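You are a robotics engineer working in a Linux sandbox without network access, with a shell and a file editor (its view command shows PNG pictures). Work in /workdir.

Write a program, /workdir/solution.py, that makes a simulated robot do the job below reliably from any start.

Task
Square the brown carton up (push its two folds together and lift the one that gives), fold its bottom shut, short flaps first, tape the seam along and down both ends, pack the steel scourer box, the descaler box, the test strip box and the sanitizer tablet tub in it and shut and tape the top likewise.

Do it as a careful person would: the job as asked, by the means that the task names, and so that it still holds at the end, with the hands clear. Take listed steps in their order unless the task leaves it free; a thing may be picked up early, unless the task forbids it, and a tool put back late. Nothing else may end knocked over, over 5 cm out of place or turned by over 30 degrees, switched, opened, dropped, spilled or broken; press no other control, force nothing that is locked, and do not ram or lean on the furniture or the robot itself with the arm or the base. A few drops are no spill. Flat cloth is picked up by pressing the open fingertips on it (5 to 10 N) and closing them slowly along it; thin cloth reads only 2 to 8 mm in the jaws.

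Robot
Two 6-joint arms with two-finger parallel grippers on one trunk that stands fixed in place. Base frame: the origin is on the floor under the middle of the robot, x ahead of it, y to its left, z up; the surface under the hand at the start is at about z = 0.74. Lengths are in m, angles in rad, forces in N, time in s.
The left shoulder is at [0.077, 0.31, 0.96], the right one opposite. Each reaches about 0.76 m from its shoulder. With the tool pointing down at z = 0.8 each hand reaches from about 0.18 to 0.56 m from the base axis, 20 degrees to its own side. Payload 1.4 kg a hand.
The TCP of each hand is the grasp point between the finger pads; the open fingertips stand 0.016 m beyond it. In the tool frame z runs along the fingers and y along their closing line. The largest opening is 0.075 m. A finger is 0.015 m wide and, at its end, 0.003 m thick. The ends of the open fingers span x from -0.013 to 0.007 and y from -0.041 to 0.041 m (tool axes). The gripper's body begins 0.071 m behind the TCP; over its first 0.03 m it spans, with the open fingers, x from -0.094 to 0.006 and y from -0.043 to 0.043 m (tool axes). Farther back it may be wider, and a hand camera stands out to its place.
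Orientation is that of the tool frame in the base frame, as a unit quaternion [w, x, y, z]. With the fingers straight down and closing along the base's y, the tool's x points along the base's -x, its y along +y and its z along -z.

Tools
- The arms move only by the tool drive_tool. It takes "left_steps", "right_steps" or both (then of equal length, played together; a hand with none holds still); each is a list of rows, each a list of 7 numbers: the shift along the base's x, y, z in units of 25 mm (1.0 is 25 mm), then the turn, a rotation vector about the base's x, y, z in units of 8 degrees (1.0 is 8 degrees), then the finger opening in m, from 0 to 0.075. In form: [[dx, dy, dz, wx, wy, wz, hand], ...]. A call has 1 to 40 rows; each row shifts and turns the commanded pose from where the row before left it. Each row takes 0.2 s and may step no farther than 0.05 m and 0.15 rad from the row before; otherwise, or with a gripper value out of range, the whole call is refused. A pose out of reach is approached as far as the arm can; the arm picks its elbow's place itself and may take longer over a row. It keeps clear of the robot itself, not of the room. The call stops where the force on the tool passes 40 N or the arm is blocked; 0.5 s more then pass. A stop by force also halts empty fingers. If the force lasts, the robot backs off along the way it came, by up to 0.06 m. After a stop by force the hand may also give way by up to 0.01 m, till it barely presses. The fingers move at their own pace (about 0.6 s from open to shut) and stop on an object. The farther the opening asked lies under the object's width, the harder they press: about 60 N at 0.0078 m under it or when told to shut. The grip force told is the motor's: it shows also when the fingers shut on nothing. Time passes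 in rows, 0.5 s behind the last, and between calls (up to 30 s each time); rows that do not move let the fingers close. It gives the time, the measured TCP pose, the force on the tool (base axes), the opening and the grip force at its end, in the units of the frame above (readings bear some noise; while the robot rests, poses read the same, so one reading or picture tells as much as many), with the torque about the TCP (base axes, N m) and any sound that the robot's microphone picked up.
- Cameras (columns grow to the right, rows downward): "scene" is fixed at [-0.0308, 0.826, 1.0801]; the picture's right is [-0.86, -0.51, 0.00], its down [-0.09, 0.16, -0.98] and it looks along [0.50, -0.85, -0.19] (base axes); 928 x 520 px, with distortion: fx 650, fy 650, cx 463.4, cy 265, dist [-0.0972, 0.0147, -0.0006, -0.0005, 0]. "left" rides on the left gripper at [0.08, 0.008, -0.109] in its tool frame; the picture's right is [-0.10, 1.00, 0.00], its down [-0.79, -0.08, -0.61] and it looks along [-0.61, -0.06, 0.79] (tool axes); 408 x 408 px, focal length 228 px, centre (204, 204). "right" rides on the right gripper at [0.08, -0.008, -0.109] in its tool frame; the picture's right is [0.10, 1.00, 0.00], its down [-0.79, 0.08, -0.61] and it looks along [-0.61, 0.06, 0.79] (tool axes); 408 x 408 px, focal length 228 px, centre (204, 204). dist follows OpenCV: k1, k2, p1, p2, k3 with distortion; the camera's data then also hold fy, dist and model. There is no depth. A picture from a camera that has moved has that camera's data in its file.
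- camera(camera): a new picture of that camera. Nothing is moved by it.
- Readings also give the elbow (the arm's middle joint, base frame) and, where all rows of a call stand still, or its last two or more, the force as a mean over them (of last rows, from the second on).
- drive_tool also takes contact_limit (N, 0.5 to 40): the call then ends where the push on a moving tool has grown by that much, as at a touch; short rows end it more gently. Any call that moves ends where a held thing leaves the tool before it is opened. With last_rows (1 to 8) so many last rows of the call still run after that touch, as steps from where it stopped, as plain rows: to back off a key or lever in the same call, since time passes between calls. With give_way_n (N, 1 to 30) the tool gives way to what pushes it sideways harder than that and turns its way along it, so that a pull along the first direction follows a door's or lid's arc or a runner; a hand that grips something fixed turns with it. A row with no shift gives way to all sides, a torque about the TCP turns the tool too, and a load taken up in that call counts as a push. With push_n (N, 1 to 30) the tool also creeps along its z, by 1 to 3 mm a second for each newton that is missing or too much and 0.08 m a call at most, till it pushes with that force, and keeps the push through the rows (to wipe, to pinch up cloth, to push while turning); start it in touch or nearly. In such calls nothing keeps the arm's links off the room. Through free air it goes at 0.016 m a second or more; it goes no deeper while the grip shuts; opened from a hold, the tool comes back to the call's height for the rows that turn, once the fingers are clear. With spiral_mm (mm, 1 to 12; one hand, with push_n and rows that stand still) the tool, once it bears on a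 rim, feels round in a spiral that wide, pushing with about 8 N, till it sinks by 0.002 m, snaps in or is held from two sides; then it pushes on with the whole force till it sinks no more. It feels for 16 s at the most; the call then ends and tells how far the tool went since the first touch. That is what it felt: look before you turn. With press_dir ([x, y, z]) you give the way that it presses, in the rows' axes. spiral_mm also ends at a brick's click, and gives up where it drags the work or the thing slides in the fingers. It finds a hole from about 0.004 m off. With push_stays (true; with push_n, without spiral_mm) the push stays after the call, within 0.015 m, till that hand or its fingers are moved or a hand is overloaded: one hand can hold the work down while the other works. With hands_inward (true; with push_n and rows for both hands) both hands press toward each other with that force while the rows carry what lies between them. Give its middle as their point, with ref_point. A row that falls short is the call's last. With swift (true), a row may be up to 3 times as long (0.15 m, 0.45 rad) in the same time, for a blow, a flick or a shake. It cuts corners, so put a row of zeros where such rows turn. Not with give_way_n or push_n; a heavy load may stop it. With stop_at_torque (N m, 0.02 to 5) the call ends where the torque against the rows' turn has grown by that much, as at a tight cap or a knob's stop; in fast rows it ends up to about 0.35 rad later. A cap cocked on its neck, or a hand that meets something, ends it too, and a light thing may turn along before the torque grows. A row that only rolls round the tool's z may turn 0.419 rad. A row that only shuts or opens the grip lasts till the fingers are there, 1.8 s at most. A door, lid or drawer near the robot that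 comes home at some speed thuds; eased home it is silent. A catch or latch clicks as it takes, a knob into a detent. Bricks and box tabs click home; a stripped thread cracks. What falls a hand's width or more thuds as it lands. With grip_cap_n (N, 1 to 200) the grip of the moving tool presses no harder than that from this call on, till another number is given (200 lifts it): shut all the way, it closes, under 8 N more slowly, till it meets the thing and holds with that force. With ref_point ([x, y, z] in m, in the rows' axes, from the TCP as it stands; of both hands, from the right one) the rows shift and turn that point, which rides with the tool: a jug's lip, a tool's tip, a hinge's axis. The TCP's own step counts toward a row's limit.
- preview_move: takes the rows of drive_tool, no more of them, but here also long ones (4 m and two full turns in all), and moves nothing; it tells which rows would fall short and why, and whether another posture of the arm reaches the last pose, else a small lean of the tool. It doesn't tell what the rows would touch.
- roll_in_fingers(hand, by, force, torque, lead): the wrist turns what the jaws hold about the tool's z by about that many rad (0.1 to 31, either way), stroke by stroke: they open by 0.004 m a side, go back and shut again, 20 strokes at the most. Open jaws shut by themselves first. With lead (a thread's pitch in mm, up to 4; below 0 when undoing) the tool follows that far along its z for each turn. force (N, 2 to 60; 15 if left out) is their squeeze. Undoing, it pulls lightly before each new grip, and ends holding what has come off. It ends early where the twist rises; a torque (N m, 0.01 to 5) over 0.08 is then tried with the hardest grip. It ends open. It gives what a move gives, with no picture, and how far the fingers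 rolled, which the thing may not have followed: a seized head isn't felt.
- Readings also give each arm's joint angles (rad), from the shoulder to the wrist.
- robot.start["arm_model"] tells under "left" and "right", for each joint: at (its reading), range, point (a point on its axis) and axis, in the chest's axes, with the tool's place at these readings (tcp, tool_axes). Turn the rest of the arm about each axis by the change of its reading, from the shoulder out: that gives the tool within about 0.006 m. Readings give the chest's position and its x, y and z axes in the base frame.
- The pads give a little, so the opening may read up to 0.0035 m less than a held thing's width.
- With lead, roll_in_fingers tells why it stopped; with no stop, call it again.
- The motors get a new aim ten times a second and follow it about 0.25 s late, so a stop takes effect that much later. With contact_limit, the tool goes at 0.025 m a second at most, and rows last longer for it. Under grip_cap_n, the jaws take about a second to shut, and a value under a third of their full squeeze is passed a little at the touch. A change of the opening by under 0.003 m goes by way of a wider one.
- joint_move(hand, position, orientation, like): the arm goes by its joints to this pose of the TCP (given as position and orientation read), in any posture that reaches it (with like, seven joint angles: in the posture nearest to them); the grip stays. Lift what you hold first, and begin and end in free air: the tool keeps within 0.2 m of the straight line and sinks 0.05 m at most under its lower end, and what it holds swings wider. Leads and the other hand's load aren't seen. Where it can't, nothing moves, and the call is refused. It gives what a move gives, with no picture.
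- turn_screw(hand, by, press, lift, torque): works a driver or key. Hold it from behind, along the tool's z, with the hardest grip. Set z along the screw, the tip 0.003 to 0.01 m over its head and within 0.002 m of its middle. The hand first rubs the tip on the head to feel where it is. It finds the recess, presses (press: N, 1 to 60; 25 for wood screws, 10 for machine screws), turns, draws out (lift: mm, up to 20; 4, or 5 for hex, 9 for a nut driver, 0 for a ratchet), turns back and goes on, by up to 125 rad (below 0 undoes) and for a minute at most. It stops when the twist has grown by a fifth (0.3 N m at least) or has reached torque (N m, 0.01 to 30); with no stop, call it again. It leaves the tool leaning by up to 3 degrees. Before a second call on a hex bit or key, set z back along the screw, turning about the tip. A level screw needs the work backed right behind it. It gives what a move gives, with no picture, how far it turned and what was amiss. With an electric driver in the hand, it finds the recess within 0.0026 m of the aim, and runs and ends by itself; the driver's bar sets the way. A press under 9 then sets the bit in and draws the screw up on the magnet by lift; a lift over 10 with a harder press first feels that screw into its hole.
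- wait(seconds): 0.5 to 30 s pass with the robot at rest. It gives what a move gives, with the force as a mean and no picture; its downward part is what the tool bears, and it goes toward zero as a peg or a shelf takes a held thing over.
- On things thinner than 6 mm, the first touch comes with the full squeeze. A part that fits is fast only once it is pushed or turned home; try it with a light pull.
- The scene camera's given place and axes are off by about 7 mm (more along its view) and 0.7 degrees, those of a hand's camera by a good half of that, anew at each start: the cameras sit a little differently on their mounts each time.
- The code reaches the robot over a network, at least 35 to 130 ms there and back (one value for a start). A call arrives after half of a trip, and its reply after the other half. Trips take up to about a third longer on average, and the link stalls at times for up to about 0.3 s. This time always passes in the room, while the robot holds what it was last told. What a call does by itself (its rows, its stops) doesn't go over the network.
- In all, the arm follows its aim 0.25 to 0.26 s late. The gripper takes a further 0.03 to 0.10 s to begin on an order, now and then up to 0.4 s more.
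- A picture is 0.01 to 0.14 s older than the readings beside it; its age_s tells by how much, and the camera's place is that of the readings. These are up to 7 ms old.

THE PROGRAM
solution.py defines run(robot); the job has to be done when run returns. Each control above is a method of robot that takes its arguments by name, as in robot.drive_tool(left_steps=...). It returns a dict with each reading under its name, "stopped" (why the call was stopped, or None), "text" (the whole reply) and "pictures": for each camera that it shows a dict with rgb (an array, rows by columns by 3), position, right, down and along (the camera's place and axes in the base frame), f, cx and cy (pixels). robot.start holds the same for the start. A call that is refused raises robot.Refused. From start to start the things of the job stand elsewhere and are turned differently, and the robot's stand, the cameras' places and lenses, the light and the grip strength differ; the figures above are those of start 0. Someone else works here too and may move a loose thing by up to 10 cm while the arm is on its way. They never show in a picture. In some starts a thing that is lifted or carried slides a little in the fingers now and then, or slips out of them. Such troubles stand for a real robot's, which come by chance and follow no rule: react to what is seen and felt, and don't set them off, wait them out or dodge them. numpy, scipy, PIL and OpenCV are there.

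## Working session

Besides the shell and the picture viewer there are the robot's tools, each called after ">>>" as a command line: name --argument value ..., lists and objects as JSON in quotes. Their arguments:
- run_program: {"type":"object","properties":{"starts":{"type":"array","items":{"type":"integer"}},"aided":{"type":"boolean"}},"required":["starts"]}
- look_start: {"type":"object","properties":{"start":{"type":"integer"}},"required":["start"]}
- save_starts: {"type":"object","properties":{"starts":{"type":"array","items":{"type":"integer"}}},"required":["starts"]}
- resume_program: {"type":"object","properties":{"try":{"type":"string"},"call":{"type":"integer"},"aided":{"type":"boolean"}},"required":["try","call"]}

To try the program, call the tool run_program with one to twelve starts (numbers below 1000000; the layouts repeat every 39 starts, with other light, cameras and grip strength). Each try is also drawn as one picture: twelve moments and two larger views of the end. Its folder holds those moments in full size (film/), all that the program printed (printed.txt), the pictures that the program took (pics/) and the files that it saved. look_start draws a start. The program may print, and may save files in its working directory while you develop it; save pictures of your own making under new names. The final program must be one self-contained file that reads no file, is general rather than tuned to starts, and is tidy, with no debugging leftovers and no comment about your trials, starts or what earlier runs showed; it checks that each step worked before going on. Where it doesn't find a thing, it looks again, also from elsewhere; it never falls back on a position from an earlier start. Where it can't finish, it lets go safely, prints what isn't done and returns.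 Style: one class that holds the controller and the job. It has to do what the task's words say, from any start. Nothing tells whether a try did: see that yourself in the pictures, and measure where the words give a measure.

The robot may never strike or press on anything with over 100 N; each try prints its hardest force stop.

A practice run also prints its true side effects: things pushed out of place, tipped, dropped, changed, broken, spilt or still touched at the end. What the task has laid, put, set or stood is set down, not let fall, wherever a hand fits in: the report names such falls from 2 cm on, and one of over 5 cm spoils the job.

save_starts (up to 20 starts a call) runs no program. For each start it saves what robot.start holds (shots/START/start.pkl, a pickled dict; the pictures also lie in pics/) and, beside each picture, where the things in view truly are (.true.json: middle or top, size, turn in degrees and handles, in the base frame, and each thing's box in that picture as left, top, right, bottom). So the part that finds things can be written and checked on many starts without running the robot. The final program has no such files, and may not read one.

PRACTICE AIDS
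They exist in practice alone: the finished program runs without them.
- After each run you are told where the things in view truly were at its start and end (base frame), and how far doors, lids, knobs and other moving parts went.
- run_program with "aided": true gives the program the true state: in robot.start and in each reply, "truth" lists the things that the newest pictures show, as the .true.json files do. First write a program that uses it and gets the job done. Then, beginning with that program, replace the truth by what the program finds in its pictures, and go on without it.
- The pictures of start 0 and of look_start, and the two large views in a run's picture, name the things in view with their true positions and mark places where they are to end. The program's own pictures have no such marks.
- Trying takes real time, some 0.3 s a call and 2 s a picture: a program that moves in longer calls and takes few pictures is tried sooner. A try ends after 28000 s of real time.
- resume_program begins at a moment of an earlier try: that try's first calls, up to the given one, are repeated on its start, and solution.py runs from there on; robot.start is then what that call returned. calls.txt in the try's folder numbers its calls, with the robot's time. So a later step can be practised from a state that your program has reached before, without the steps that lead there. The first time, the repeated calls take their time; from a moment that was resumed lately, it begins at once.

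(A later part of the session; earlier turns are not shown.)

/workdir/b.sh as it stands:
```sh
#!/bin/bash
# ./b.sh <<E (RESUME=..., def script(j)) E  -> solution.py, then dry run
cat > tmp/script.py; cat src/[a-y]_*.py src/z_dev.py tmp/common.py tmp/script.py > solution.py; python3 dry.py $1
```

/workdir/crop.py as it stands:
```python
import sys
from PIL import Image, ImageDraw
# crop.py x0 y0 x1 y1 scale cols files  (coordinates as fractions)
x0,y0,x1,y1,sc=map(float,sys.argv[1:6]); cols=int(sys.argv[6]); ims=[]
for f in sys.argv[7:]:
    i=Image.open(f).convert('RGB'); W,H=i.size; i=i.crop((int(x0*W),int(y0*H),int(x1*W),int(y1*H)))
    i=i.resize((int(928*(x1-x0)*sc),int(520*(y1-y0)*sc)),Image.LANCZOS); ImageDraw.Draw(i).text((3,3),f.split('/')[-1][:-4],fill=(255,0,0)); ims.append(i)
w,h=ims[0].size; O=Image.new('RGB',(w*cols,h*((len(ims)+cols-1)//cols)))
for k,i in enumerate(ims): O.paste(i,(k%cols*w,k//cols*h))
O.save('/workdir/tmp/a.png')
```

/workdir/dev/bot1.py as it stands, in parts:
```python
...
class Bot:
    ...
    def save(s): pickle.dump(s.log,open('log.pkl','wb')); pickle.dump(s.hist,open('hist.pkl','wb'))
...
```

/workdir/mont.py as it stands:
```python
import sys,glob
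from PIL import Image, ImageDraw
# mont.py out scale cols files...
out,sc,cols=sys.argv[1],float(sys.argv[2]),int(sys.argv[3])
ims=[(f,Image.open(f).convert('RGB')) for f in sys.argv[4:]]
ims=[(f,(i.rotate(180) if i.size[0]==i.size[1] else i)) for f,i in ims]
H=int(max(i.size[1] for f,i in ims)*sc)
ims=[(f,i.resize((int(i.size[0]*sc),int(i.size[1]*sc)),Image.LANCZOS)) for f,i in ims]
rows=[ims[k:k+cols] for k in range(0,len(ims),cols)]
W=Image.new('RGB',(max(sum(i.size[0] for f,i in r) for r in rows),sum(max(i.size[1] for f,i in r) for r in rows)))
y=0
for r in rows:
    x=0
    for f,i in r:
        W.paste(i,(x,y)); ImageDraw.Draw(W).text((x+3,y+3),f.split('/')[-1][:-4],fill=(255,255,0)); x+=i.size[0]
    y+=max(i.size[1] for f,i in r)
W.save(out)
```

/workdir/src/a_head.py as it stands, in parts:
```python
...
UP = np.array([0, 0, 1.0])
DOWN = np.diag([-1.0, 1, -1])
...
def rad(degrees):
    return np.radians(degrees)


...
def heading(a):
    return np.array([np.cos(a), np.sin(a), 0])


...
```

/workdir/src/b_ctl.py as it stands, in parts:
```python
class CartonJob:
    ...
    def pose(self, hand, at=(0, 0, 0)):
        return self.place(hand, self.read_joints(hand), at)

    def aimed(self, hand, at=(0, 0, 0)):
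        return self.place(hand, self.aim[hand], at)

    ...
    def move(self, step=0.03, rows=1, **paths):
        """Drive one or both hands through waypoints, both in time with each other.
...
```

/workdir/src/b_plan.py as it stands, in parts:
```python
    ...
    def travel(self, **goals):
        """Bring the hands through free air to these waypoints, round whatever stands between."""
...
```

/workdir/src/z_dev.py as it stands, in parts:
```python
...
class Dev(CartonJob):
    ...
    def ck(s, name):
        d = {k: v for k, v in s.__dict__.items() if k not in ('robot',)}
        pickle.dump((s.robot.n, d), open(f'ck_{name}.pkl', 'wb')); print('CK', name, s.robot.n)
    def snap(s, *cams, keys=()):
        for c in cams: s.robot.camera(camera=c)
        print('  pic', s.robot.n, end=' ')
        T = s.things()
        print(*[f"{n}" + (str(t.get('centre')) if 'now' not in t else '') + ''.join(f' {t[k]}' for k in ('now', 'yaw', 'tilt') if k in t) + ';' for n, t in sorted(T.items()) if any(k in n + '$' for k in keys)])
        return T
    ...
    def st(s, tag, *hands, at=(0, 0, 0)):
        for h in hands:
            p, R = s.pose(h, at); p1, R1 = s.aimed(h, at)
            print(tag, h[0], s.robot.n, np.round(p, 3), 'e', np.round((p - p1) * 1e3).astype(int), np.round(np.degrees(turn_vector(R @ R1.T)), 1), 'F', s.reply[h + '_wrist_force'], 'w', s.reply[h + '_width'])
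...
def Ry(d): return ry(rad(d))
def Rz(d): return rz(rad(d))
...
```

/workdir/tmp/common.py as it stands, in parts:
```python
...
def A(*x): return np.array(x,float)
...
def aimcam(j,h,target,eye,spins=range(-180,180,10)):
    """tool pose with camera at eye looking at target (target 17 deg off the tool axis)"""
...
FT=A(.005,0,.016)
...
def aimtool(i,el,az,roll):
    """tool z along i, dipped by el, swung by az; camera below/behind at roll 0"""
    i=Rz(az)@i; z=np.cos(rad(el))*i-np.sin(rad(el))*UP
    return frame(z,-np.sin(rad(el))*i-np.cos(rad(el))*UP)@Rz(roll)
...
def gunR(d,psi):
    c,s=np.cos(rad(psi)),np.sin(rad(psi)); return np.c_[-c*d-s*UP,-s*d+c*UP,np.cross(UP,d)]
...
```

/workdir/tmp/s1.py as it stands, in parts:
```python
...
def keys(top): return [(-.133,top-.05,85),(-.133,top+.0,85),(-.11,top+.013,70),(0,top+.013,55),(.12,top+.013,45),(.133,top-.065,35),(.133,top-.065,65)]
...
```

>>> resume_program --try "037_start8" --call 100 --aided true

```text
start 8: the program ran to its end; ended at 252 s after 19 calls; force stops 0; side effects: carton back bottom is still touched; carton front bottom is still touched; tape gun is still touched; picture: runs/038_start8/film.png
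truly, at the start (base frame, m): brown carton middle [0.39, -0.165, 0.742], turned -90.0 degrees; steel scourer box middle [0.263, 0.018, 0.762], turned 106.0 degrees; brown carton inside top [0.34, -0.165, 0.828], turned -90.0 degrees; descaler box middle [0.454, 0.034, 0.758], turned -130.0 degrees; test strip box middle [0.321, 0.119, 0.753], turned -21.0 degrees; sanitizer tablet tub middle [0.557, 0.027, 0.762], turned -147.0 degrees; brown carton front bottom flap middle [0.291, -0.165, 0.742], turned to 0.0 degrees (shut 90.0, open 0.0); brown carton left bottom flap middle [0.295, -0.13, 0.749], turned to 0.0 degrees (shut 90.0, open 0.0); brown carton back bottom flap middle [0.291, -0.335, 0.752], turned to 0.0 degrees (shut 90.0, open 0.0); brown carton left wall middle [0.39, -0.13, 0.749], turned to 2.0 degrees (shut 90.0, open 0.0); brown carton back wall middle [0.39, -0.335, 0.752], turned to 178.0 degrees (shut 90.0, open 0.0); brown carton front top flap middle [0.489, -0.165, 0.742], turned to 0.0 degrees (shut 90.0, open 0.0); brown carton left top flap middle [0.485, -0.13, 0.749], turned to 0.0 degrees (shut 90.0, open 0.0); brown carton back top flap middle [0.489, -0.335, 0.752], turned to 0.0 degrees (shut 90.0, open 0.0); blue tea towel middle [0.382, 0.302, 0.764], its own corners [[0.32, 0.398, 0.742], [0.338, 0.267, 0.741], [0.362, 0.2, 0.742], [0.518, 0.381, 0.742]], 27% lying open; red tape gun middle [0.399, -0.54, 0.769], turned 0.0 degrees
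truly, at the end (base frame, m): brown carton middle [0.316, -0.26, 0.881], turned -73.0 degrees; steel scourer box middle [0.263, 0.018, 0.762], turned 106.0 degrees; brown carton inside top [0.399, -0.235, 0.931], turned -73.0 degrees; descaler box middle [0.454, 0.034, 0.758], turned -130.0 degrees; sanitizer tablet tub middle [0.557, 0.027, 0.762], turned -147.0 degrees; brown carton left bottom flap middle [0.375, -0.163, 0.928], turned to 97.2 degrees (shut 90.0, open 0.0); brown carton left wall middle [0.365, -0.122, 0.881], turned to 87.7 degrees (shut 90.0, open 0.0); red tape gun middle [0.452, -0.418, 1.04], turned -74.0 degrees; brown carton front bottom flap middle [0.357, -0.248, 0.937], turned to 90.4 degrees (shut 90.0, open 0.0); brown carton back bottom flap middle [0.443, -0.229, 0.937], turned to 90.3 degrees (shut 90.0, open 0.0); brown carton back wall middle [0.484, -0.216, 0.881], turned to 92.3 degrees (shut 90.0, open 0.0); brown carton left top flap middle [0.365, -0.122, 0.786], turned to -0.0 degrees (shut 90.0, open 0.0); brown carton right bottom flap middle [0.424, -0.313, 0.931], turned to 92.8 degrees (shut 90.0, open 0.0); brown carton right wall middle [0.435, -0.355, 0.881], turned to 87.7 degrees (shut 90.0, open 0.0); brown carton front top flap middle [0.316, -0.26, 0.783], turned to 0.1 degrees (shut 90.0, open 0.0); carton leaflet middle [0.769, -0.245, 0.873], turned -90.0 degrees
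truly, parts that move: brown carton front bottom flap turns from 90 (shut) to 0 (open) degrees: 0 at the start, -1.5 to 90.4 on the way, 90.4 at the end; brown carton left bottom flap turns from 90 (shut) to 0 (open) degrees: 0 at the start, 0 to 97.6 on the way, 97.2 at the end; brown carton back bottom flap turns from 90 (shut) to 0 (open) degrees: 0 at the start, -1.5 to 90.3 on the way, 90.3 at the end; brown carton left wall turns from 90 (shut) to 0 (open) degrees: 2 at the start, 2 to 87.8 on the way, 87.7 at the end; brown carton back wall turns from 90 (shut) to 0 (open) degrees: 178 at the start, 92.2 to 178 on the way, 92.3 at the end; brown carton front top flap turns from 90 (shut) to 0 (open) degrees: 0 at the start, 0 to 2.8 on the way, 0.1 at the end; brown carton left top flap turns from 90 (shut) to 0 (open) degrees: 0 at the start, 0 to 0 on the way, -0 at the end; brown carton back top flap turns from 90 (shut) to 0 (open) degrees: 0 at the start, -1.9 to 1.1 on the way, 1.1 at the end
[20. 80. 60. 45. 40. 70.] 0.0
[array([-26., -16., 117.,  10.,  35., -25.]), array([-21., -19., 110.,  20.,  30., -22.]), array([ 37., -30., 122.,  14., -31., -26.]), array([ 74.,   3., 100.,  20., -68., -11.]), array([ 60., -16., 126.,   5., -48.,   1.])]
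  plan [0. 0. 0. 0. 0. 0. 0. 0. 0. 0. 0. 0.] 0.0
at r 107 [ 0.349 -0.62   0.762] e [ 0  1 -2] [ 0.3  0.  -0.3] F [1.6, -4.1, -1.3] w 0.055
shut r 108 [ 0.349 -0.621  0.762] e [ 0  1 -2] [ 0.1  0.1 -0.2] F [-1.2, -0.7, 0.0] w 0.0218
  pic 109 red tape gun[0.378, -0.575, 0.769] 40.0 0;
up r 110 [ 0.351 -0.621  0.84 ] e [ 2  0 -4] [ 0.3  0.1 -0.2] F [-0.4, 0.4, -6.0] w 0.0218
  pic 111 red tape gun[0.379, -0.577, 0.846] 40.0 0;
[-0.28, 0.18, 0.02]
  plan [0. 0. 0. 0. 0. 0. 0. 0. 0. 0. 0. 0.] 0.0
near r 113 [ 0.446 -0.391  0.892] e [-2  3 -2] [0.5 1.  0.7] F [3.7, -1.9, -1.8] w 0.0218
near r 116 [ 0.448 -0.395  0.893] e [ 0 -1 -1] [-0.  -0.1 -0. ] F [-3.2, 2.0, -6.4] w 0.0218
  pic 119 red tape gun[0.452, -0.418, 1.04] -74.0 90;
{'name': 'red tape gun', 'centre': [0.452, -0.418, 1.04], 'size': [0.307, 0.125, 0.058], 'yaw': -74.0, 'tilt': 90, 'foot_top_z': [0.878, 1.201], 'handles': [[0.442, -0.387, 1.129]]}
CK gunready 119
```

```bash
cd /workdir && python3 mont.py tmp/a.png 1 3 $(ls runs/038_start8/pics/*.png | tail -3); ./b.sh <<'E' | tail -2
RESUME=('038_start8','gunready')
def script(j):
    c,yaw=A(.399,-.235),rad(-73); u=heading(yaw); v=heading(yaw+np.pi/2); P=j.P; at=P[0]['at']
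    def go(a,b,*cams,step=.008):
        ok=j.move(right=P[a:b],step=step); p=j.pose('right',at)[0]
        T=j.snap(*cams,keys=['bc$','k bottom','t bottom','tape']); print('k',b-1,np.round((p-P[b-1]['p'])@np.c_[-u,v,UP]*1e3),np.round(A(*j.reply['right_wrist_force'])@np.c_[-u,v,UP],1),j.reply['right_width']); return T
    go(1,3,'left'); go(3,4,'left','scene'); go(4,6,'left'); T=go(6,7,'left','scene'); print(T.keys())
    j.ck('half')
    p,R=j.aimed('left',FT)
    j.move(left=[dict(F=[0,0,0],at=FT),dict(p=p+.03*UP-.02*u,at=FT),dict(p=p+.02*UP-.16*u+.03*v,at=FT)],step=.02); j.snap('left','scene',keys=['bc$','k bottom','t bottom'])
    j.move(left=dict(q=rad([10,20,70,50,-40,0])))
    go(7,9,'scene'); go(9,11,'scene'); go(11,12,'scene','left'); j.ck('downwall'); go(12,13,'scene','left'); go(13,14,'scene','left')
E
```

```text
k 13 [0. 0. 0.] [-1.1  0.7 -0.4] 0.0
dry ok 11 calls 30 s {'left': (np.float64(0.66), 124, array([ 10.,  20.,  70.,  50., -40.,   0.])), 'right': (np.float64(0.29), 126, array([ 76.,   8., 102.,  16., -71., -14.]))}
```

View /workdir/tmp/a.png

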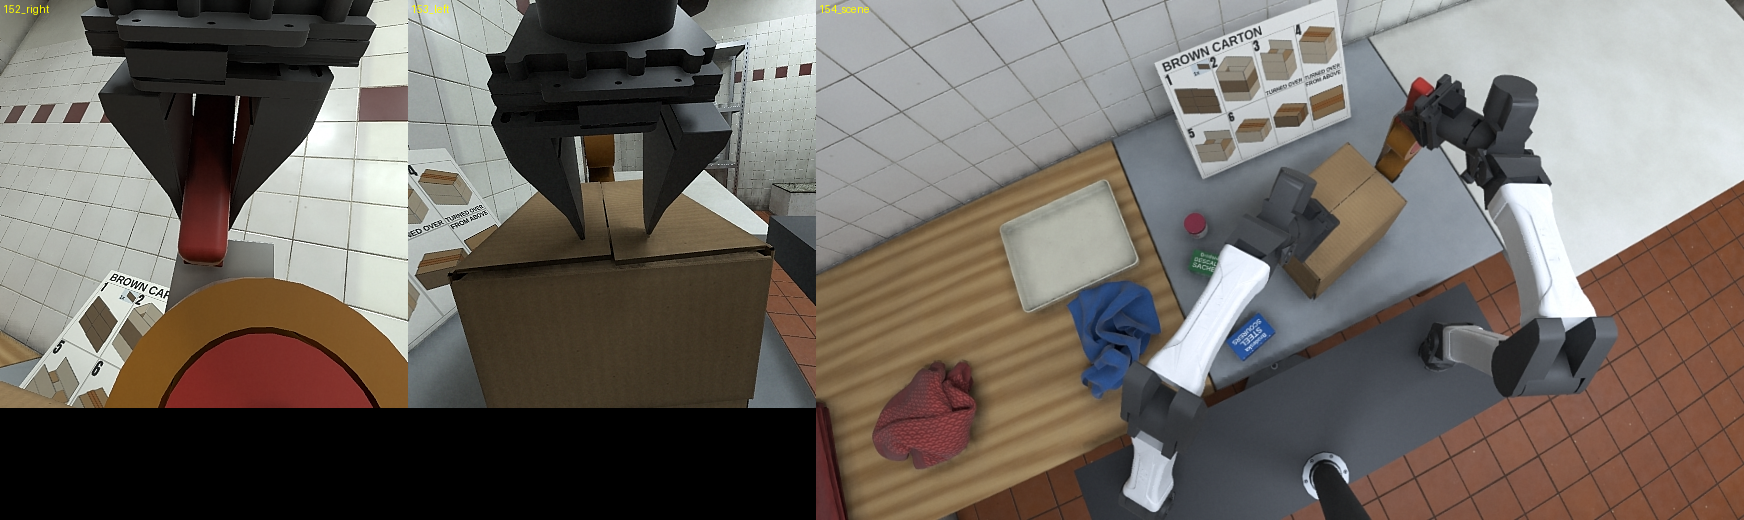

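>>> resume_program --try "038_start8" --call 119 --aided true

```text
start 8: the program ran to its end; ended at 281 s after 27 calls; force stops 0; side effects: tape gun is still touched; picture: runs/039_start8/film.png
truly, at the start (base frame, m): brown carton middle [0.39, -0.165, 0.742], turned -90.0 degrees; steel scourer box middle [0.263, 0.018, 0.762], turned 106.0 degrees; brown carton inside top [0.34, -0.165, 0.828], turned -90.0 degrees; descaler box middle [0.454, 0.034, 0.758], turned -130.0 degrees; test strip box middle [0.321, 0.119, 0.753], turned -21.0 degrees; sanitizer tablet tub middle [0.557, 0.027, 0.762], turned -147.0 degrees; brown carton front bottom flap middle [0.291, -0.165, 0.742], turned to 0.0 degrees (shut 90.0, open 0.0); brown carton left bottom flap middle [0.295, -0.13, 0.749], turned to 0.0 degrees (shut 90.0, open 0.0); brown carton back bottom flap middle [0.291, -0.335, 0.752], turned to 0.0 degrees (shut 90.0, open 0.0); brown carton left wall middle [0.39, -0.13, 0.749], turned to 2.0 degrees (shut 90.0, open 0.0); brown carton back wall middle [0.39, -0.335, 0.752], turned to 178.0 degrees (shut 90.0, open 0.0); brown carton front top flap middle [0.489, -0.165, 0.742], turned to 0.0 degrees (shut 90.0, open 0.0); brown carton left top flap middle [0.485, -0.13, 0.749], turned to 0.0 degrees (shut 90.0, open 0.0); brown carton back top flap middle [0.489, -0.335, 0.752], turned to 0.0 degrees (shut 90.0, open 0.0); blue tea towel middle [0.382, 0.302, 0.764], its own corners [[0.32, 0.398, 0.742], [0.338, 0.267, 0.741], [0.362, 0.2, 0.742], [0.518, 0.381, 0.742]], 27% lying open; red tape gun middle [0.399, -0.54, 0.769], turned 0.0 degrees
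truly, at the end (base frame, m): brown carton middle [0.356, 0.084, 0.882], turned -104.0 degrees; steel scourer box middle [0.263, 0.018, 0.762], turned 106.0 degrees; brown carton inside top [0.441, 0.064, 0.932], turned -104.0 degrees; descaler box middle [0.485, 0.208, 0.758], turned 175.0 degrees; test strip box middle [0.321, 0.119, 0.753], turned -21.0 degrees; red tape gun middle [0.345, -0.073, 1.008], turned -75.0 degrees; brown carton left bottom flap middle [0.457, 0.138, 0.928], turned to 97.0 degrees (shut 90.0, open 0.0); brown carton back bottom flap middle [0.482, 0.047, 0.946], turned to 78.6 degrees (shut 90.0, open 0.0); brown carton right bottom flap middle [0.423, -0.016, 0.933], turned to 92.5 degrees (shut 90.0, open 0.0); brown carton left wall middle [0.469, 0.179, 0.881], turned to 87.9 degrees (shut 90.0, open 0.0); brown carton front bottom flap middle [0.398, 0.074, 0.946], turned to 78.9 degrees (shut 90.0, open 0.0); brown carton back wall middle [0.523, 0.037, 0.882], turned to 92.1 degrees (shut 90.0, open 0.0); brown carton right wall middle [0.411, -0.058, 0.883], turned to 87.9 degrees (shut 90.0, open 0.0); brown carton front top flap middle [0.356, 0.084, 0.783], turned to -0.5 degrees (shut 90.0, open 0.0); blue tea towel middle [0.385, 0.305, 0.764], its own corners [[0.32, 0.398, 0.742], [0.338, 0.267, 0.741], [0.386, 0.208, 0.742], [0.517, 0.387, 0.742]], 25% lying open; cream linen tray middle [0.651, 0.326, 0.755], turned -90.0 degrees
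truly, parts that move: brown carton front bottom flap turns from 90 (shut) to 0 (open) degrees: 0 at the start, 0 to 90.4 on the way, 78.9 at the end; brown carton left bottom flap turns from 90 (shut) to 0 (open) degrees: 0 at the start, 0 to 97.2 on the way, 97 at the end; brown carton back bottom flap turns from 90 (shut) to 0 (open) degrees: 0 at the start, 0 to 90.3 on the way, 78.6 at the end; brown carton left wall turns from 90 (shut) to 0 (open) degrees: 2 at the start, 2 to 88 on the way, 87.9 at the end; brown carton back wall turns from 90 (shut) to 0 (open) degrees: 178 at the start, 92 to 178 on the way, 92.1 at the end; brown carton front top flap turns from 90 (shut) to 0 (open) degrees: 0 at the start, -0.5 to 0.1 on the way, -0.5 at the end; brown carton left top flap turns from 90 (shut) to 0 (open) degrees: 0 at the start, 0 to 2.3 on the way, 2.2 at the end; brown carton back top flap turns from 90 (shut) to 0 (open) degrees: 0 at the start, 0 to 0 on the way, 0 at the end
 1.095] -65.0 91;
k 3 [4. 8. 9.] [ 0.2 -1.9 -7.1] 0.0218
  pic 126 bc[0.316, -0.26, 0.881] -73.0 90; bc back bottom flap 90.3; bc front bottom flap 90.4; bc left bottom flap 97.2; bc right bottom flap 92.7; red tape gun[0.422, -0.305, 1.099] -70.0 90;
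k 5 [13.  6. -2.] [-0.7  1.8  2.5] 0.0218
  >> 127 None ['the left forearm leant on something, up to 5 N', 'heard: rip']
  pic 129 bc[0.316, -0.26, 0.881] -73.0 90; bc back bottom flap 90.3; bc front bottom flap 90.4; bc left bottom flap 97.2; bc right bottom flap 92.7; red tape gun[0.395, -0.241, 1.096] -74.0 90;
k 6 [ 0. -3. -2.] [-3.7 -1.6 -0.7] 0.0218
dict_keys(['bc', 'steel scourer box', 'bc inside', 'descaler box', 'sanitizer tablet tub', 'bc left bottom flap', 'bc left wall', 'red tape gun', 'bc front bottom flap', 'bc back bottom flap', 'bc back wall', 'bc left top flap', 'bc right bottom flap', 'bc front top flap', 'bc right wall', 'carton leaflet'])
CK half 129
  >> 130 None ['left hand out of reach, approached as far as the arm can: row 1 (row 1: the arm would meet the other arm; short by 0.004 m and 0.017 rad)']
  pic 132 bc[0.316, -0.26, 0.881] -73.0 90; bc back bottom flap 90.3; bc front bottom flap 90.4; bc left bottom flap 97.2; bc right bottom flap 92.7;
  >> 133 None ['heard: snap, rip, snap']
  pic 135 bc[0.353, 0.033, 0.881] -105.0 90; bc back bottom flap 78.7; bc front bottom flap 79.4; bc left bottom flap 97.1; bc right bottom flap 92.6; red tape gun[0.346, -0.063, 1.07] -74.0 88;
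k 8 [  5.  -1. -16.] [-5.7 -2.3 -6.2] 0.0218
  pic 137 bc[0.351, 0.042, 0.882] -105.0 90; bc back bottom flap 78.7; bc front bottom flap 79.3; bc left bottom flap 97.0; bc right bottom flap 92.5; red tape gun[0.335, -0.037, 1.064] -73.0 89;
k 10 [-13.  -5.   6.] [-2.1 -0.5 -2. ] 0.0218
  pic 140 bc[0.351, 0.042, 0.881] -105.0 90; bc back bottom flap 78.7; bc front bottom flap 79.3; bc left bottom flap 97.0; bc right bottom flap 92.5; red tape gun[0.332, -0.058, 1.023] -76.0 91;
k 11 [-40. -13.  37.] [-2.1 -4.1  2.3] 0.0218
CK downwall 140
  pic 143 bc[0.357, 0.077, 0.881] -103.0 90; bc back bottom flap 78.7; bc front bottom flap 79.0; bc left bottom flap 97.0; bc right bottom flap 92.5; red tape gun[0.354, -0.097, 1.005] -76.0 88;
k 12 [ 0. -2. -5.] [ 2.5  1.9 -2.8] 0.0218
  pic 146 bc[0.356, 0.084, 0.882] -104.0 90; bc back bottom flap 78.6; bc front bottom flap 78.9; bc left bottom flap 97.0; bc right bottom flap 92.5; red tape gun[0.345, -0.073, 1.008] -75.0 89;
k 13 [-11.  -3.  -2.] [-4.8 -2.4 -6.9] 0.0218
```

```bash
cd /workdir && head -8 runs/039_start8/printed.txt | cut -c1-250; ls runs/039_start8/pics/*.png | wc -l; python3 mont.py tmp/b.png 1 4 $(ls runs/039_start8/pics/*left.png | tail -8); python3 crop.py .3 .1 .85 .8 1 3 $(ls runs/039_start8/pics/*scene.png | tail -8)
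```

```text
  pic 121 bc[0.316, -0.26, 0.881] -73.0 90; bc back bottom flap 90.3; bc front bottom flap 90.4; bc left bottom flap 97.2; bc right bottom flap 92.7; red tape gun[0.446, -0.393, 1.043] -75.0 90;
k 2 [-1.  2.  2.] [-4.6  2.3 -1.7] 0.0218
  pic 124 bc[0.316, -0.26, 0.881] -73.0 90; bc back bottom flap 90.3; bc front bottom flap 90.4; bc left bottom flap 97.2; bc right bottom flap 92.7; red tape gun[0.446, -0.387, 1.095] -65.0 91;
k 3 [4. 8. 9.] [ 0.2 -1.9 -7.1] 0.0218
  pic 126 bc[0.316, -0.26, 0.881] -73.0 90; bc back bottom flap 90.3; bc front bottom flap 90.4; bc left bottom flap 97.2; bc right bottom flap 92.7; red tape gun[0.422, -0.305, 1.099] -70.0 90;
k 5 [13.  6. -2.] [-0.7  1.8  2.5] 0.0218
  >> 127 None ['the left forearm leant on something, up to 5 N', 'heard: rip']
  pic 129 bc[0.316, -0.26, 0.881] -73.0 90; bc back bottom flap 90.3; bc front bottom flap 90.4; bc left bottom flap 97.2; bc right bottom flap 92.7; red tape gun[0.395, -0.241, 1.096] -74.0 90;
17
```

View /workdir/tmp/a.png

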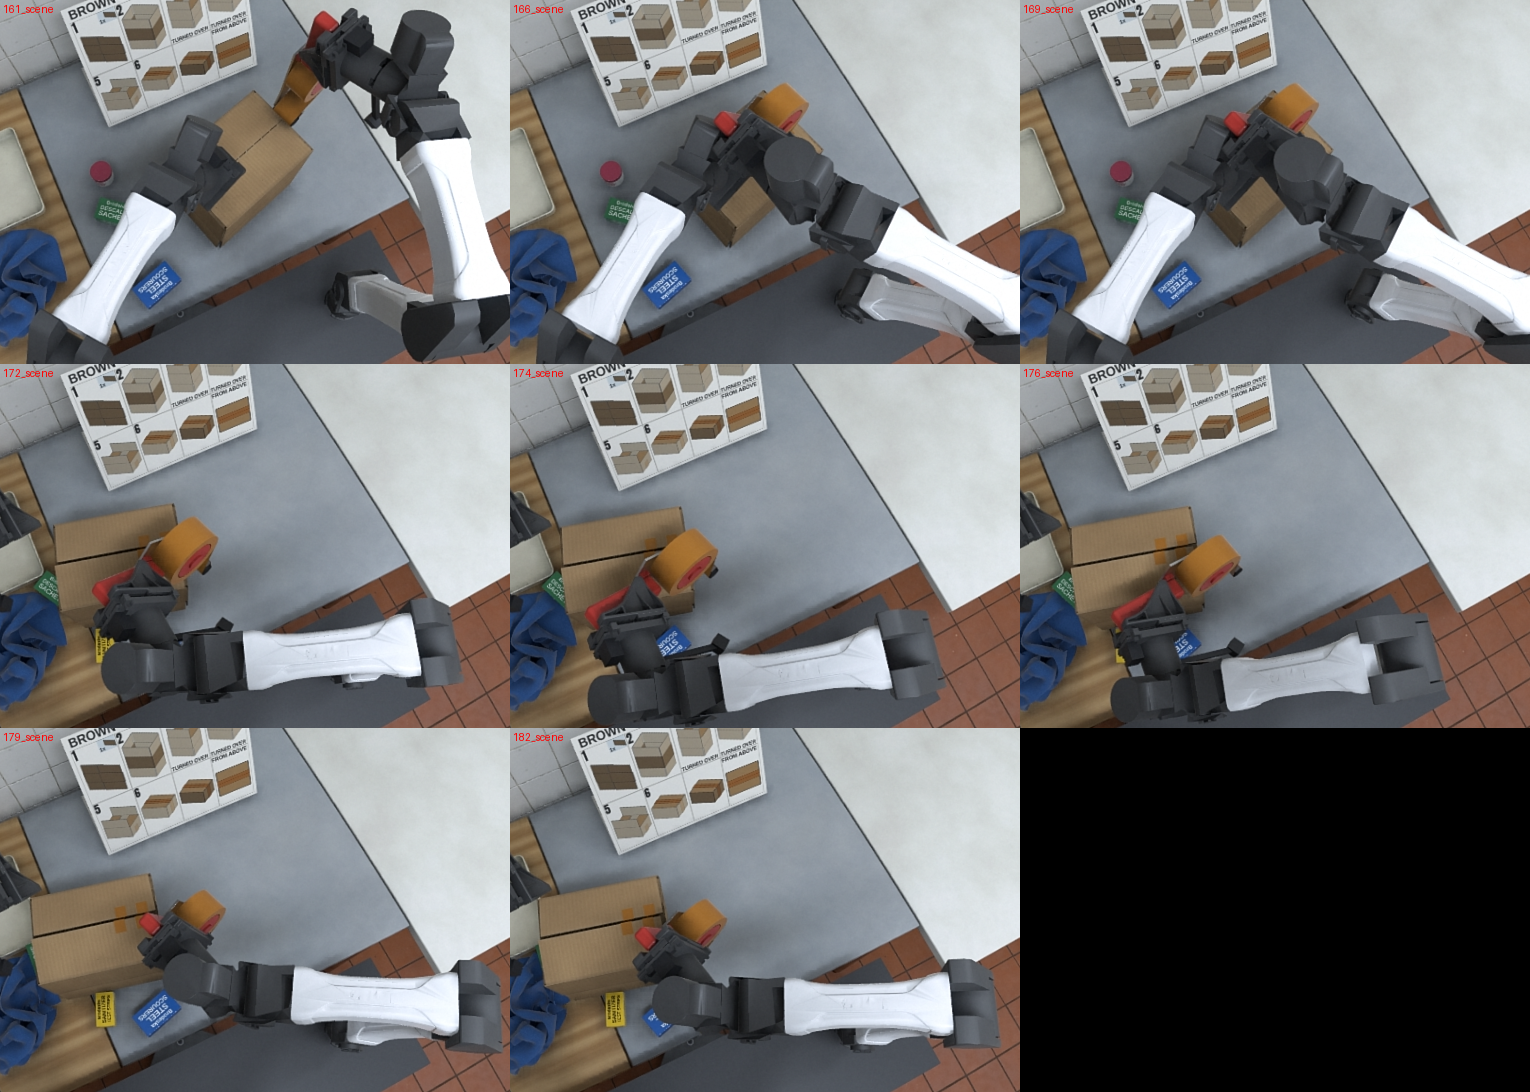

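View /workdir/tmp/b.png

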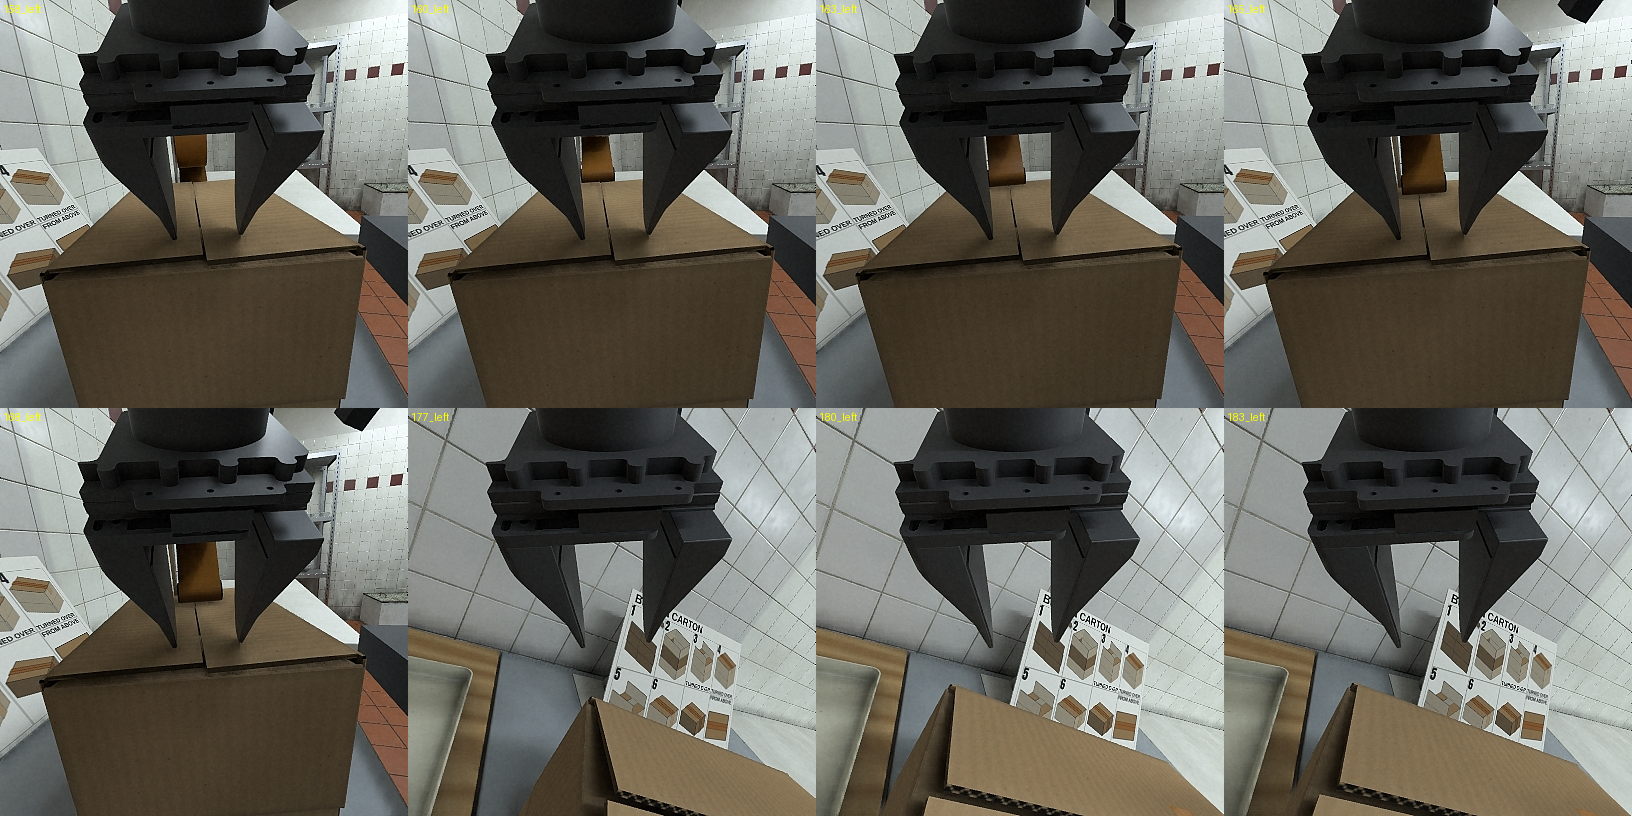

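```bash
cd /workdir && python3 - <<'E'
from PIL import Image
d='runs/039_start8/pics/'
a=Image.open(d+'182_scene.png').crop((280,190,500,330)).resize((880,560),Image.LANCZOS)
b=Image.open(d+'161_scene.png').crop((480,70,660,210)).resize((720,560),Image.LANCZOS)
O=Image.new('RGB',(1600,1000)); O.paste(a,(0,0)); O.paste(b,(880,0))
for k,n in enumerate(['160','163','165','168']): O.paste(Image.open(d+n+'_left.png').rotate(180).crop((150,120,250,230)).resize((400,440),Image.LANCZOS).point(lambda x:int(255*(x/255)**.6)),(400*k,560))
O.save('tmp/a.png')
E
```

```text
(no output)
```

View /workdir/tmp/a.png

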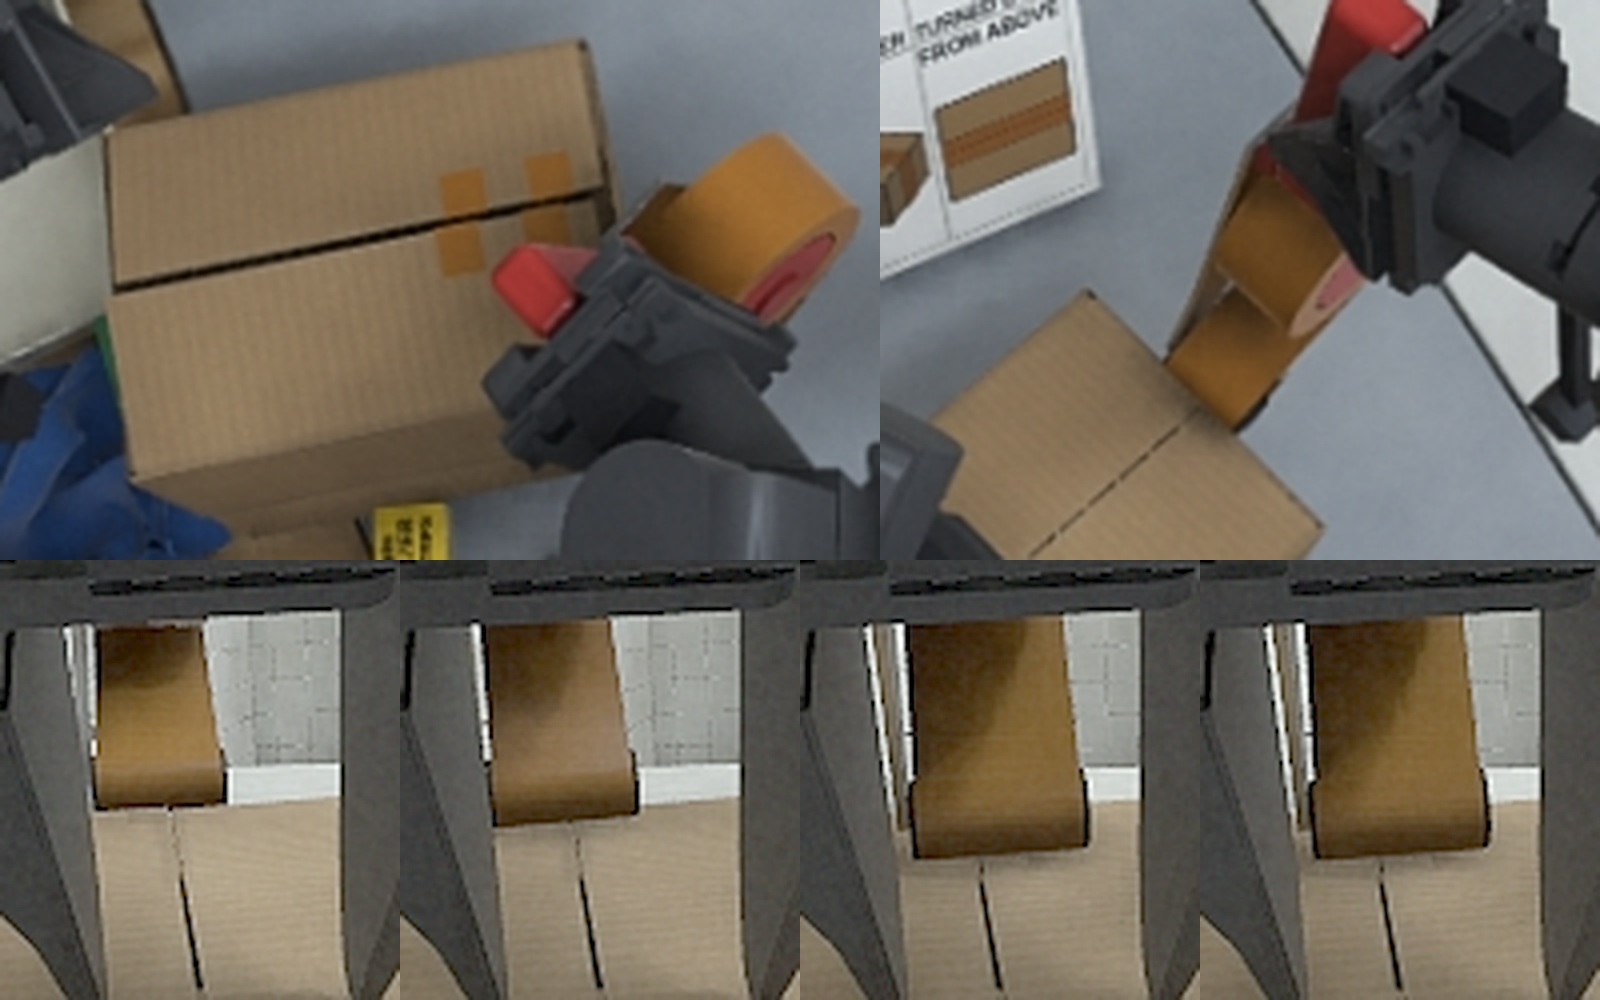

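```bash
cd /workdir
cat >> tmp/common.py <<'E'
def lower_left(j,c,yaw,top,el=20,s=.09,F=11):
    u=heading(yaw); j.move(left=dict(p=A(c[0],c[1],top-.001)-s*u,R=aimtool(u,el,0,0),at=FT,F=-F*UP),step=.008); j.st('low','left',at=FT)
def gunaway(j,g=A(.378,-.575,.769),yaw=40,gx=-.052,beta=20):
    G=Rz(yaw); T=Ry(-beta)@DOWN@Rz(180); H=A(gx,-.017,-.005)
    j.travel(right=dict(p=g+G@H+[0,0,.12],R=G@T)); j.move(right=dict(p=g+G@H+[0,0,.002]),step=.01); j.payload['right']=(0,np.zeros(3))
    j.move(right=dict(w=.055),rows=2); j.move(right=dict(p=g+G@(H+[-.02,0,.1])))
E
./b.sh <<'E' | tail -1
RESUME=('038_start8','gunready')
def script(j):
    c,yaw=A(.399,-.235,.939),rad(-73); u=heading(yaw); d=-u; v=heading(yaw+np.pi/2); at=j.P[0]['at']; T=Ry(-20)@DOWN@Rz(180)
    lower_left(j,c,yaw,.939); j.snap('left',keys=['k bottom','t bottom']); j.ck('low')
    def go(s,z,psi,fd,fz,step=.005):
        w=dict(p=c+s*d+z*UP,R=gunR(d,psi)@T,at=at,F=fd*d+fz*UP); j.move(right=w,step=step); p=j.pose('right',at)[0]
        print((s,z,psi,fd,fz),np.round((p-w['p'])@np.c_[d,v,UP]*1e3),np.round(A(*j.reply['right_wrist_force'])@np.c_[d,v,UP],1),j.reply['right_width'])
    go(-.15,-.075,82,0,0); go(-.1365,-.075,82,0,0)
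    for z,F in ((-.075,2),(-.06,2),(-.06,4),(-.045,4),(-.045,6),(-.03,6),(-.015,6)): go(-.1365,z,82,F,0)
    go(-.134,.004,78,4,-2); go(-.12,.013,72,1,-5)
    for s,F in ((-.1,7),(-.07,7),(-.04,5),(-.01,4),(.02,3),(.05,2)): go(s,.013,65,1,-F)
    j.snap('left','scene',keys=['bc$','gun']); j.ck('most')
    go(.045,.05,65,0,0); go(0,.1,65,0,0,.01); go(-.25,.1,65,0,0,.02); j.snap('left','scene')
    gunaway(j); j.travel(right=dict(q=aimcam(j,'right',c+.12*u-.04*UP,c+.3*u+.08*UP-.1*v))); j.snap('right')
E
```

```text
dry ok 26 calls 51 s {'left': (np.float64(1.1), 144, array([-49.,  22., 112., -23., -22.,   9.])), 'right': (np.float64(0.04), 144, array([-54.,  28., 105.,  86.,  51., 115.]))}
```

>>> resume_program --try "038_start8" --call 119 --aided true

```text
start 8: the program ran to its end; ended at 307 s after 32 calls; force stops 0; side effects: carton left is still touched; carton back bottom is still touched; carton front bottom is still touched; picture: runs/040_start8/film.png
truly, at the start (base frame, m): brown carton middle [0.39, -0.165, 0.742], turned -90.0 degrees; steel scourer box middle [0.263, 0.018, 0.762], turned 106.0 degrees; brown carton inside top [0.34, -0.165, 0.828], turned -90.0 degrees; descaler box middle [0.454, 0.034, 0.758], turned -130.0 degrees; test strip box middle [0.321, 0.119, 0.753], turned -21.0 degrees; sanitizer tablet tub middle [0.557, 0.027, 0.762], turned -147.0 degrees; brown carton front bottom flap middle [0.291, -0.165, 0.742], turned to 0.0 degrees (shut 90.0, open 0.0); brown carton left bottom flap middle [0.295, -0.13, 0.749], turned to 0.0 degrees (shut 90.0, open 0.0); brown carton back bottom flap middle [0.291, -0.335, 0.752], turned to 0.0 degrees (shut 90.0, open 0.0); brown carton left wall middle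 [0.39, -0.13, 0.749], turned to 2.0 degrees (shut 90.0, open 0.0); brown carton back wall middle [0.39, -0.335, 0.752], turned to 178.0 degrees (shut 90.0, open 0.0); brown carton front top flap middle [0.489, -0.165, 0.742], turned to 0.0 degrees (shut 90.0, open 0.0); brown carton left top flap middle [0.485, -0.13, 0.749], turned to 0.0 degrees (shut 90.0, open 0.0); brown carton back top flap middle [0.489, -0.335, 0.752], turned to 0.0 degrees (shut 90.0, open 0.0); blue tea towel middle [0.382, 0.302, 0.764], its own corners [[0.32, 0.398, 0.742], [0.338, 0.267, 0.741], [0.362, 0.2, 0.742], [0.518, 0.381, 0.742]], 27% lying open; red tape gun middle [0.399, -0.54, 0.769], turned 0.0 degrees
truly, at the end (base frame, m): brown carton middle [0.283, -0.149, 0.881], turned -82.0 degrees; steel scourer box middle [0.262, 0.026, 0.762], turned 106.0 degrees; descaler box middle [0.455, 0.035, 0.758], turned -130.0 degrees; sanitizer tablet tub middle [0.557, 0.027, 0.762], turned -147.0 degrees; brown carton back bottom flap middle [0.416, -0.136, 0.952], turned to 70.5 degrees (shut 90.0, open 0.0); brown carton front bottom flap middle [0.325, -0.143, 0.949], turned to 74.6 degrees (shut 90.0, open 0.0); brown carton right bottom flap middle [0.382, -0.217, 0.931], turned to 92.6 degrees (shut 90.0, open 0.0); brown carton left bottom flap middle [0.357, -0.061, 0.928], turned to 97.0 degrees (shut 90.0, open 0.0); brown carton back wall middle [0.456, -0.13, 0.881], turned to 92.0 degrees (shut 90.0, open 0.0); brown carton right wall middle [0.387, -0.26, 0.881], turned to 88.0 degrees (shut 90.0, open 0.0); brown carton left wall middle [0.352, -0.019, 0.881], turned to 88.0 degrees (shut 90.0, open 0.0); brown carton back top flap middle [0.455, -0.13, 0.783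], turned to 1.1 degrees (shut 90.0, open 0.0); brown carton front top flap middle [0.284, -0.149, 0.783], turned to 0.1 degrees (shut 90.0, open 0.0); brown carton right top flap middle [0.387, -0.26, 0.787], turned to 0.0 degrees (shut 90.0, open 0.0); brown carton left top flap middle [0.352, -0.019, 0.787], turned to 0.4 degrees (shut 90.0, open 0.0); red tape gun middle [0.591, -0.555, 0.769], turned 98.0 degrees
truly, parts that move: brown carton front bottom flap turns from 90 (shut) to 0 (open) degrees: 0 at the start, 0 to 90.4 on the way, 74.6 at the end; brown carton left bottom flap turns from 90 (shut) to 0 (open) degrees: 0 at the start, 0 to 97.2 on the way, 97 at the end; brown carton back bottom flap turns from 90 (shut) to 0 (open) degrees: 0 at the start, 0 to 90.3 on the way, 70.5 at the end; brown carton left wall turns from 90 (shut) to 0 (open) degrees: 2 at the start, 2 to 88 on the way, 88 at the end; brown carton back wall turns from 90 (shut) to 0 (open) degrees: 178 at the start, 92 to 178 on the way, 92 at the end; brown carton front top flap turns from 90 (shut) to 0 (open) degrees: 0 at the start, 0 to 0.5 on the way, 0.1 at the end; brown carton left top flap turns from 90 (shut) to 0 (open) degrees: 0 at the start, 0 to 0.4 on the way, 0.4 at the end; brown carton back top flap turns from 90 (shut) to 0 (open) degrees: 0 at the start, 0 to 1.1 on the way, 1.1 at the end
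  >> 120 stopped in row 15 (left hand): the arm was blocked (hand on something outside); the commanded pose is now the measured one []
low l 120 [ 0.371 -0.154  0.949] e [0 0 0] [0. 0. 0.] F [0.5, 0.8, 2.0] w 0.0401
  pic 121 bc back bottom flap 79.7; bc front bottom flap 79.0; bc left bottom flap 97.2; bc right bottom flap 92.7;
CK low 121
(-0.15, -0.075, 82, 0, 0) [ 11. -21. -22.] [-2.7  1.3 -1.7] 0.0218
(-0.1365, -0.075, 82, 0, 0) [ -2. -21. -23.] [-5.1  1.8 -2.2] 0.0218
(-0.1365, -0.075, 82, 2, 0) [  6. -20. -23.] [-3.3  2.5 -2.9] 0.0218
(-0.1365, -0.06, 82, 2, 0) [ 14. -27. -35.] [-2.8  0.5 -7.5] 0.0218
(-0.1365, -0.06, 82, 4, 0) [ 37. -31. -36.] [-1.5 -0.3 -7.1] 0.0218
(-0.1365, -0.045, 82, 4, 0) [ 42. -30. -38.] [-1.4  0.1 -6.7] 0.0218
(-0.1365, -0.045, 82, 6, 0) [ 62. -36. -37.] [-0.9 -1.  -5.8] 0.0218
(-0.1365, -0.03, 82, 6, 0) [ 64. -35. -38.] [-0.4 -2.7 -7.2] 0.0218
(-0.1365, -0.015, 82, 6, 0) [ 65. -36. -39.] [ 0.8 -1.6 -7.6] 0.0218
(-0.134, 0.004, 78, 4, -2) [ 63. -39. -50.] [-1.   0.3 -5.5] 0.0218
(-0.12, 0.013, 72, 1, -5) [ 48. -54. -64.] [-2.9  2.6 -2.4] 0.0218
(-0.1, 0.013, 65, 1, -7) [ 26. -63. -71.] [-2.9  2.2 -0.6] 0.0218
(-0.07, 0.013, 65, 1, -7) [ 27. -65. -73.] [-2.6  2.3 -1.1] 0.0218
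(-0.04, 0.013, 65, 1, -5) [ -1. -66. -66.] [-4.7  1.2 -5.5] 0.0218
(-0.01, 0.013, 65, 1, -4) [-25. -66. -55.] [-7. -1. -7.] 0.0218
(0.02, 0.013, 65, 1, -3) [-48. -72. -45.] [-9.8 -3.4 -6.8] 0.0218
(0.05, 0.013, 65, 1, -2) [-71. -75. -34.] [-12.   -3.2  -6.4] 0.0218
  pic 140 bc[0.281, -0.145, 0.881] -82.0 90; red tape gun[0.349, -0.239, 1.059] -98.0 79;
CK most 140
(0.045, 0.05, 65, 0, 0) [-12. -33. -27.] [-0.9 -1.5 -2.6] 0.0218
(0, 0.1, 65, 0, 0) [ 20. -22. -33.] [ 0.3 -1.5 -7.7] 0.0218
(-0.25, 0.1, 65, 0, 0) [ 15. -26. -35.] [ 2.1 -1.3 -8.8] 0.0218
  pic 145 
  plan [0. 0. 0. 0. 0. 0. 0. 0. 0. 0. 0. 0.] 0.0
  >> 146 stopped in row 24 (right hand): the held thing left the tool; the commanded pose is now the measured one ['heard: thud']
  plan [ 0.   -0.    0.   -0.06  0.   -0.02  0.    0.   -0.    0.12  0.    0.04] 0.8
  pic 151
```

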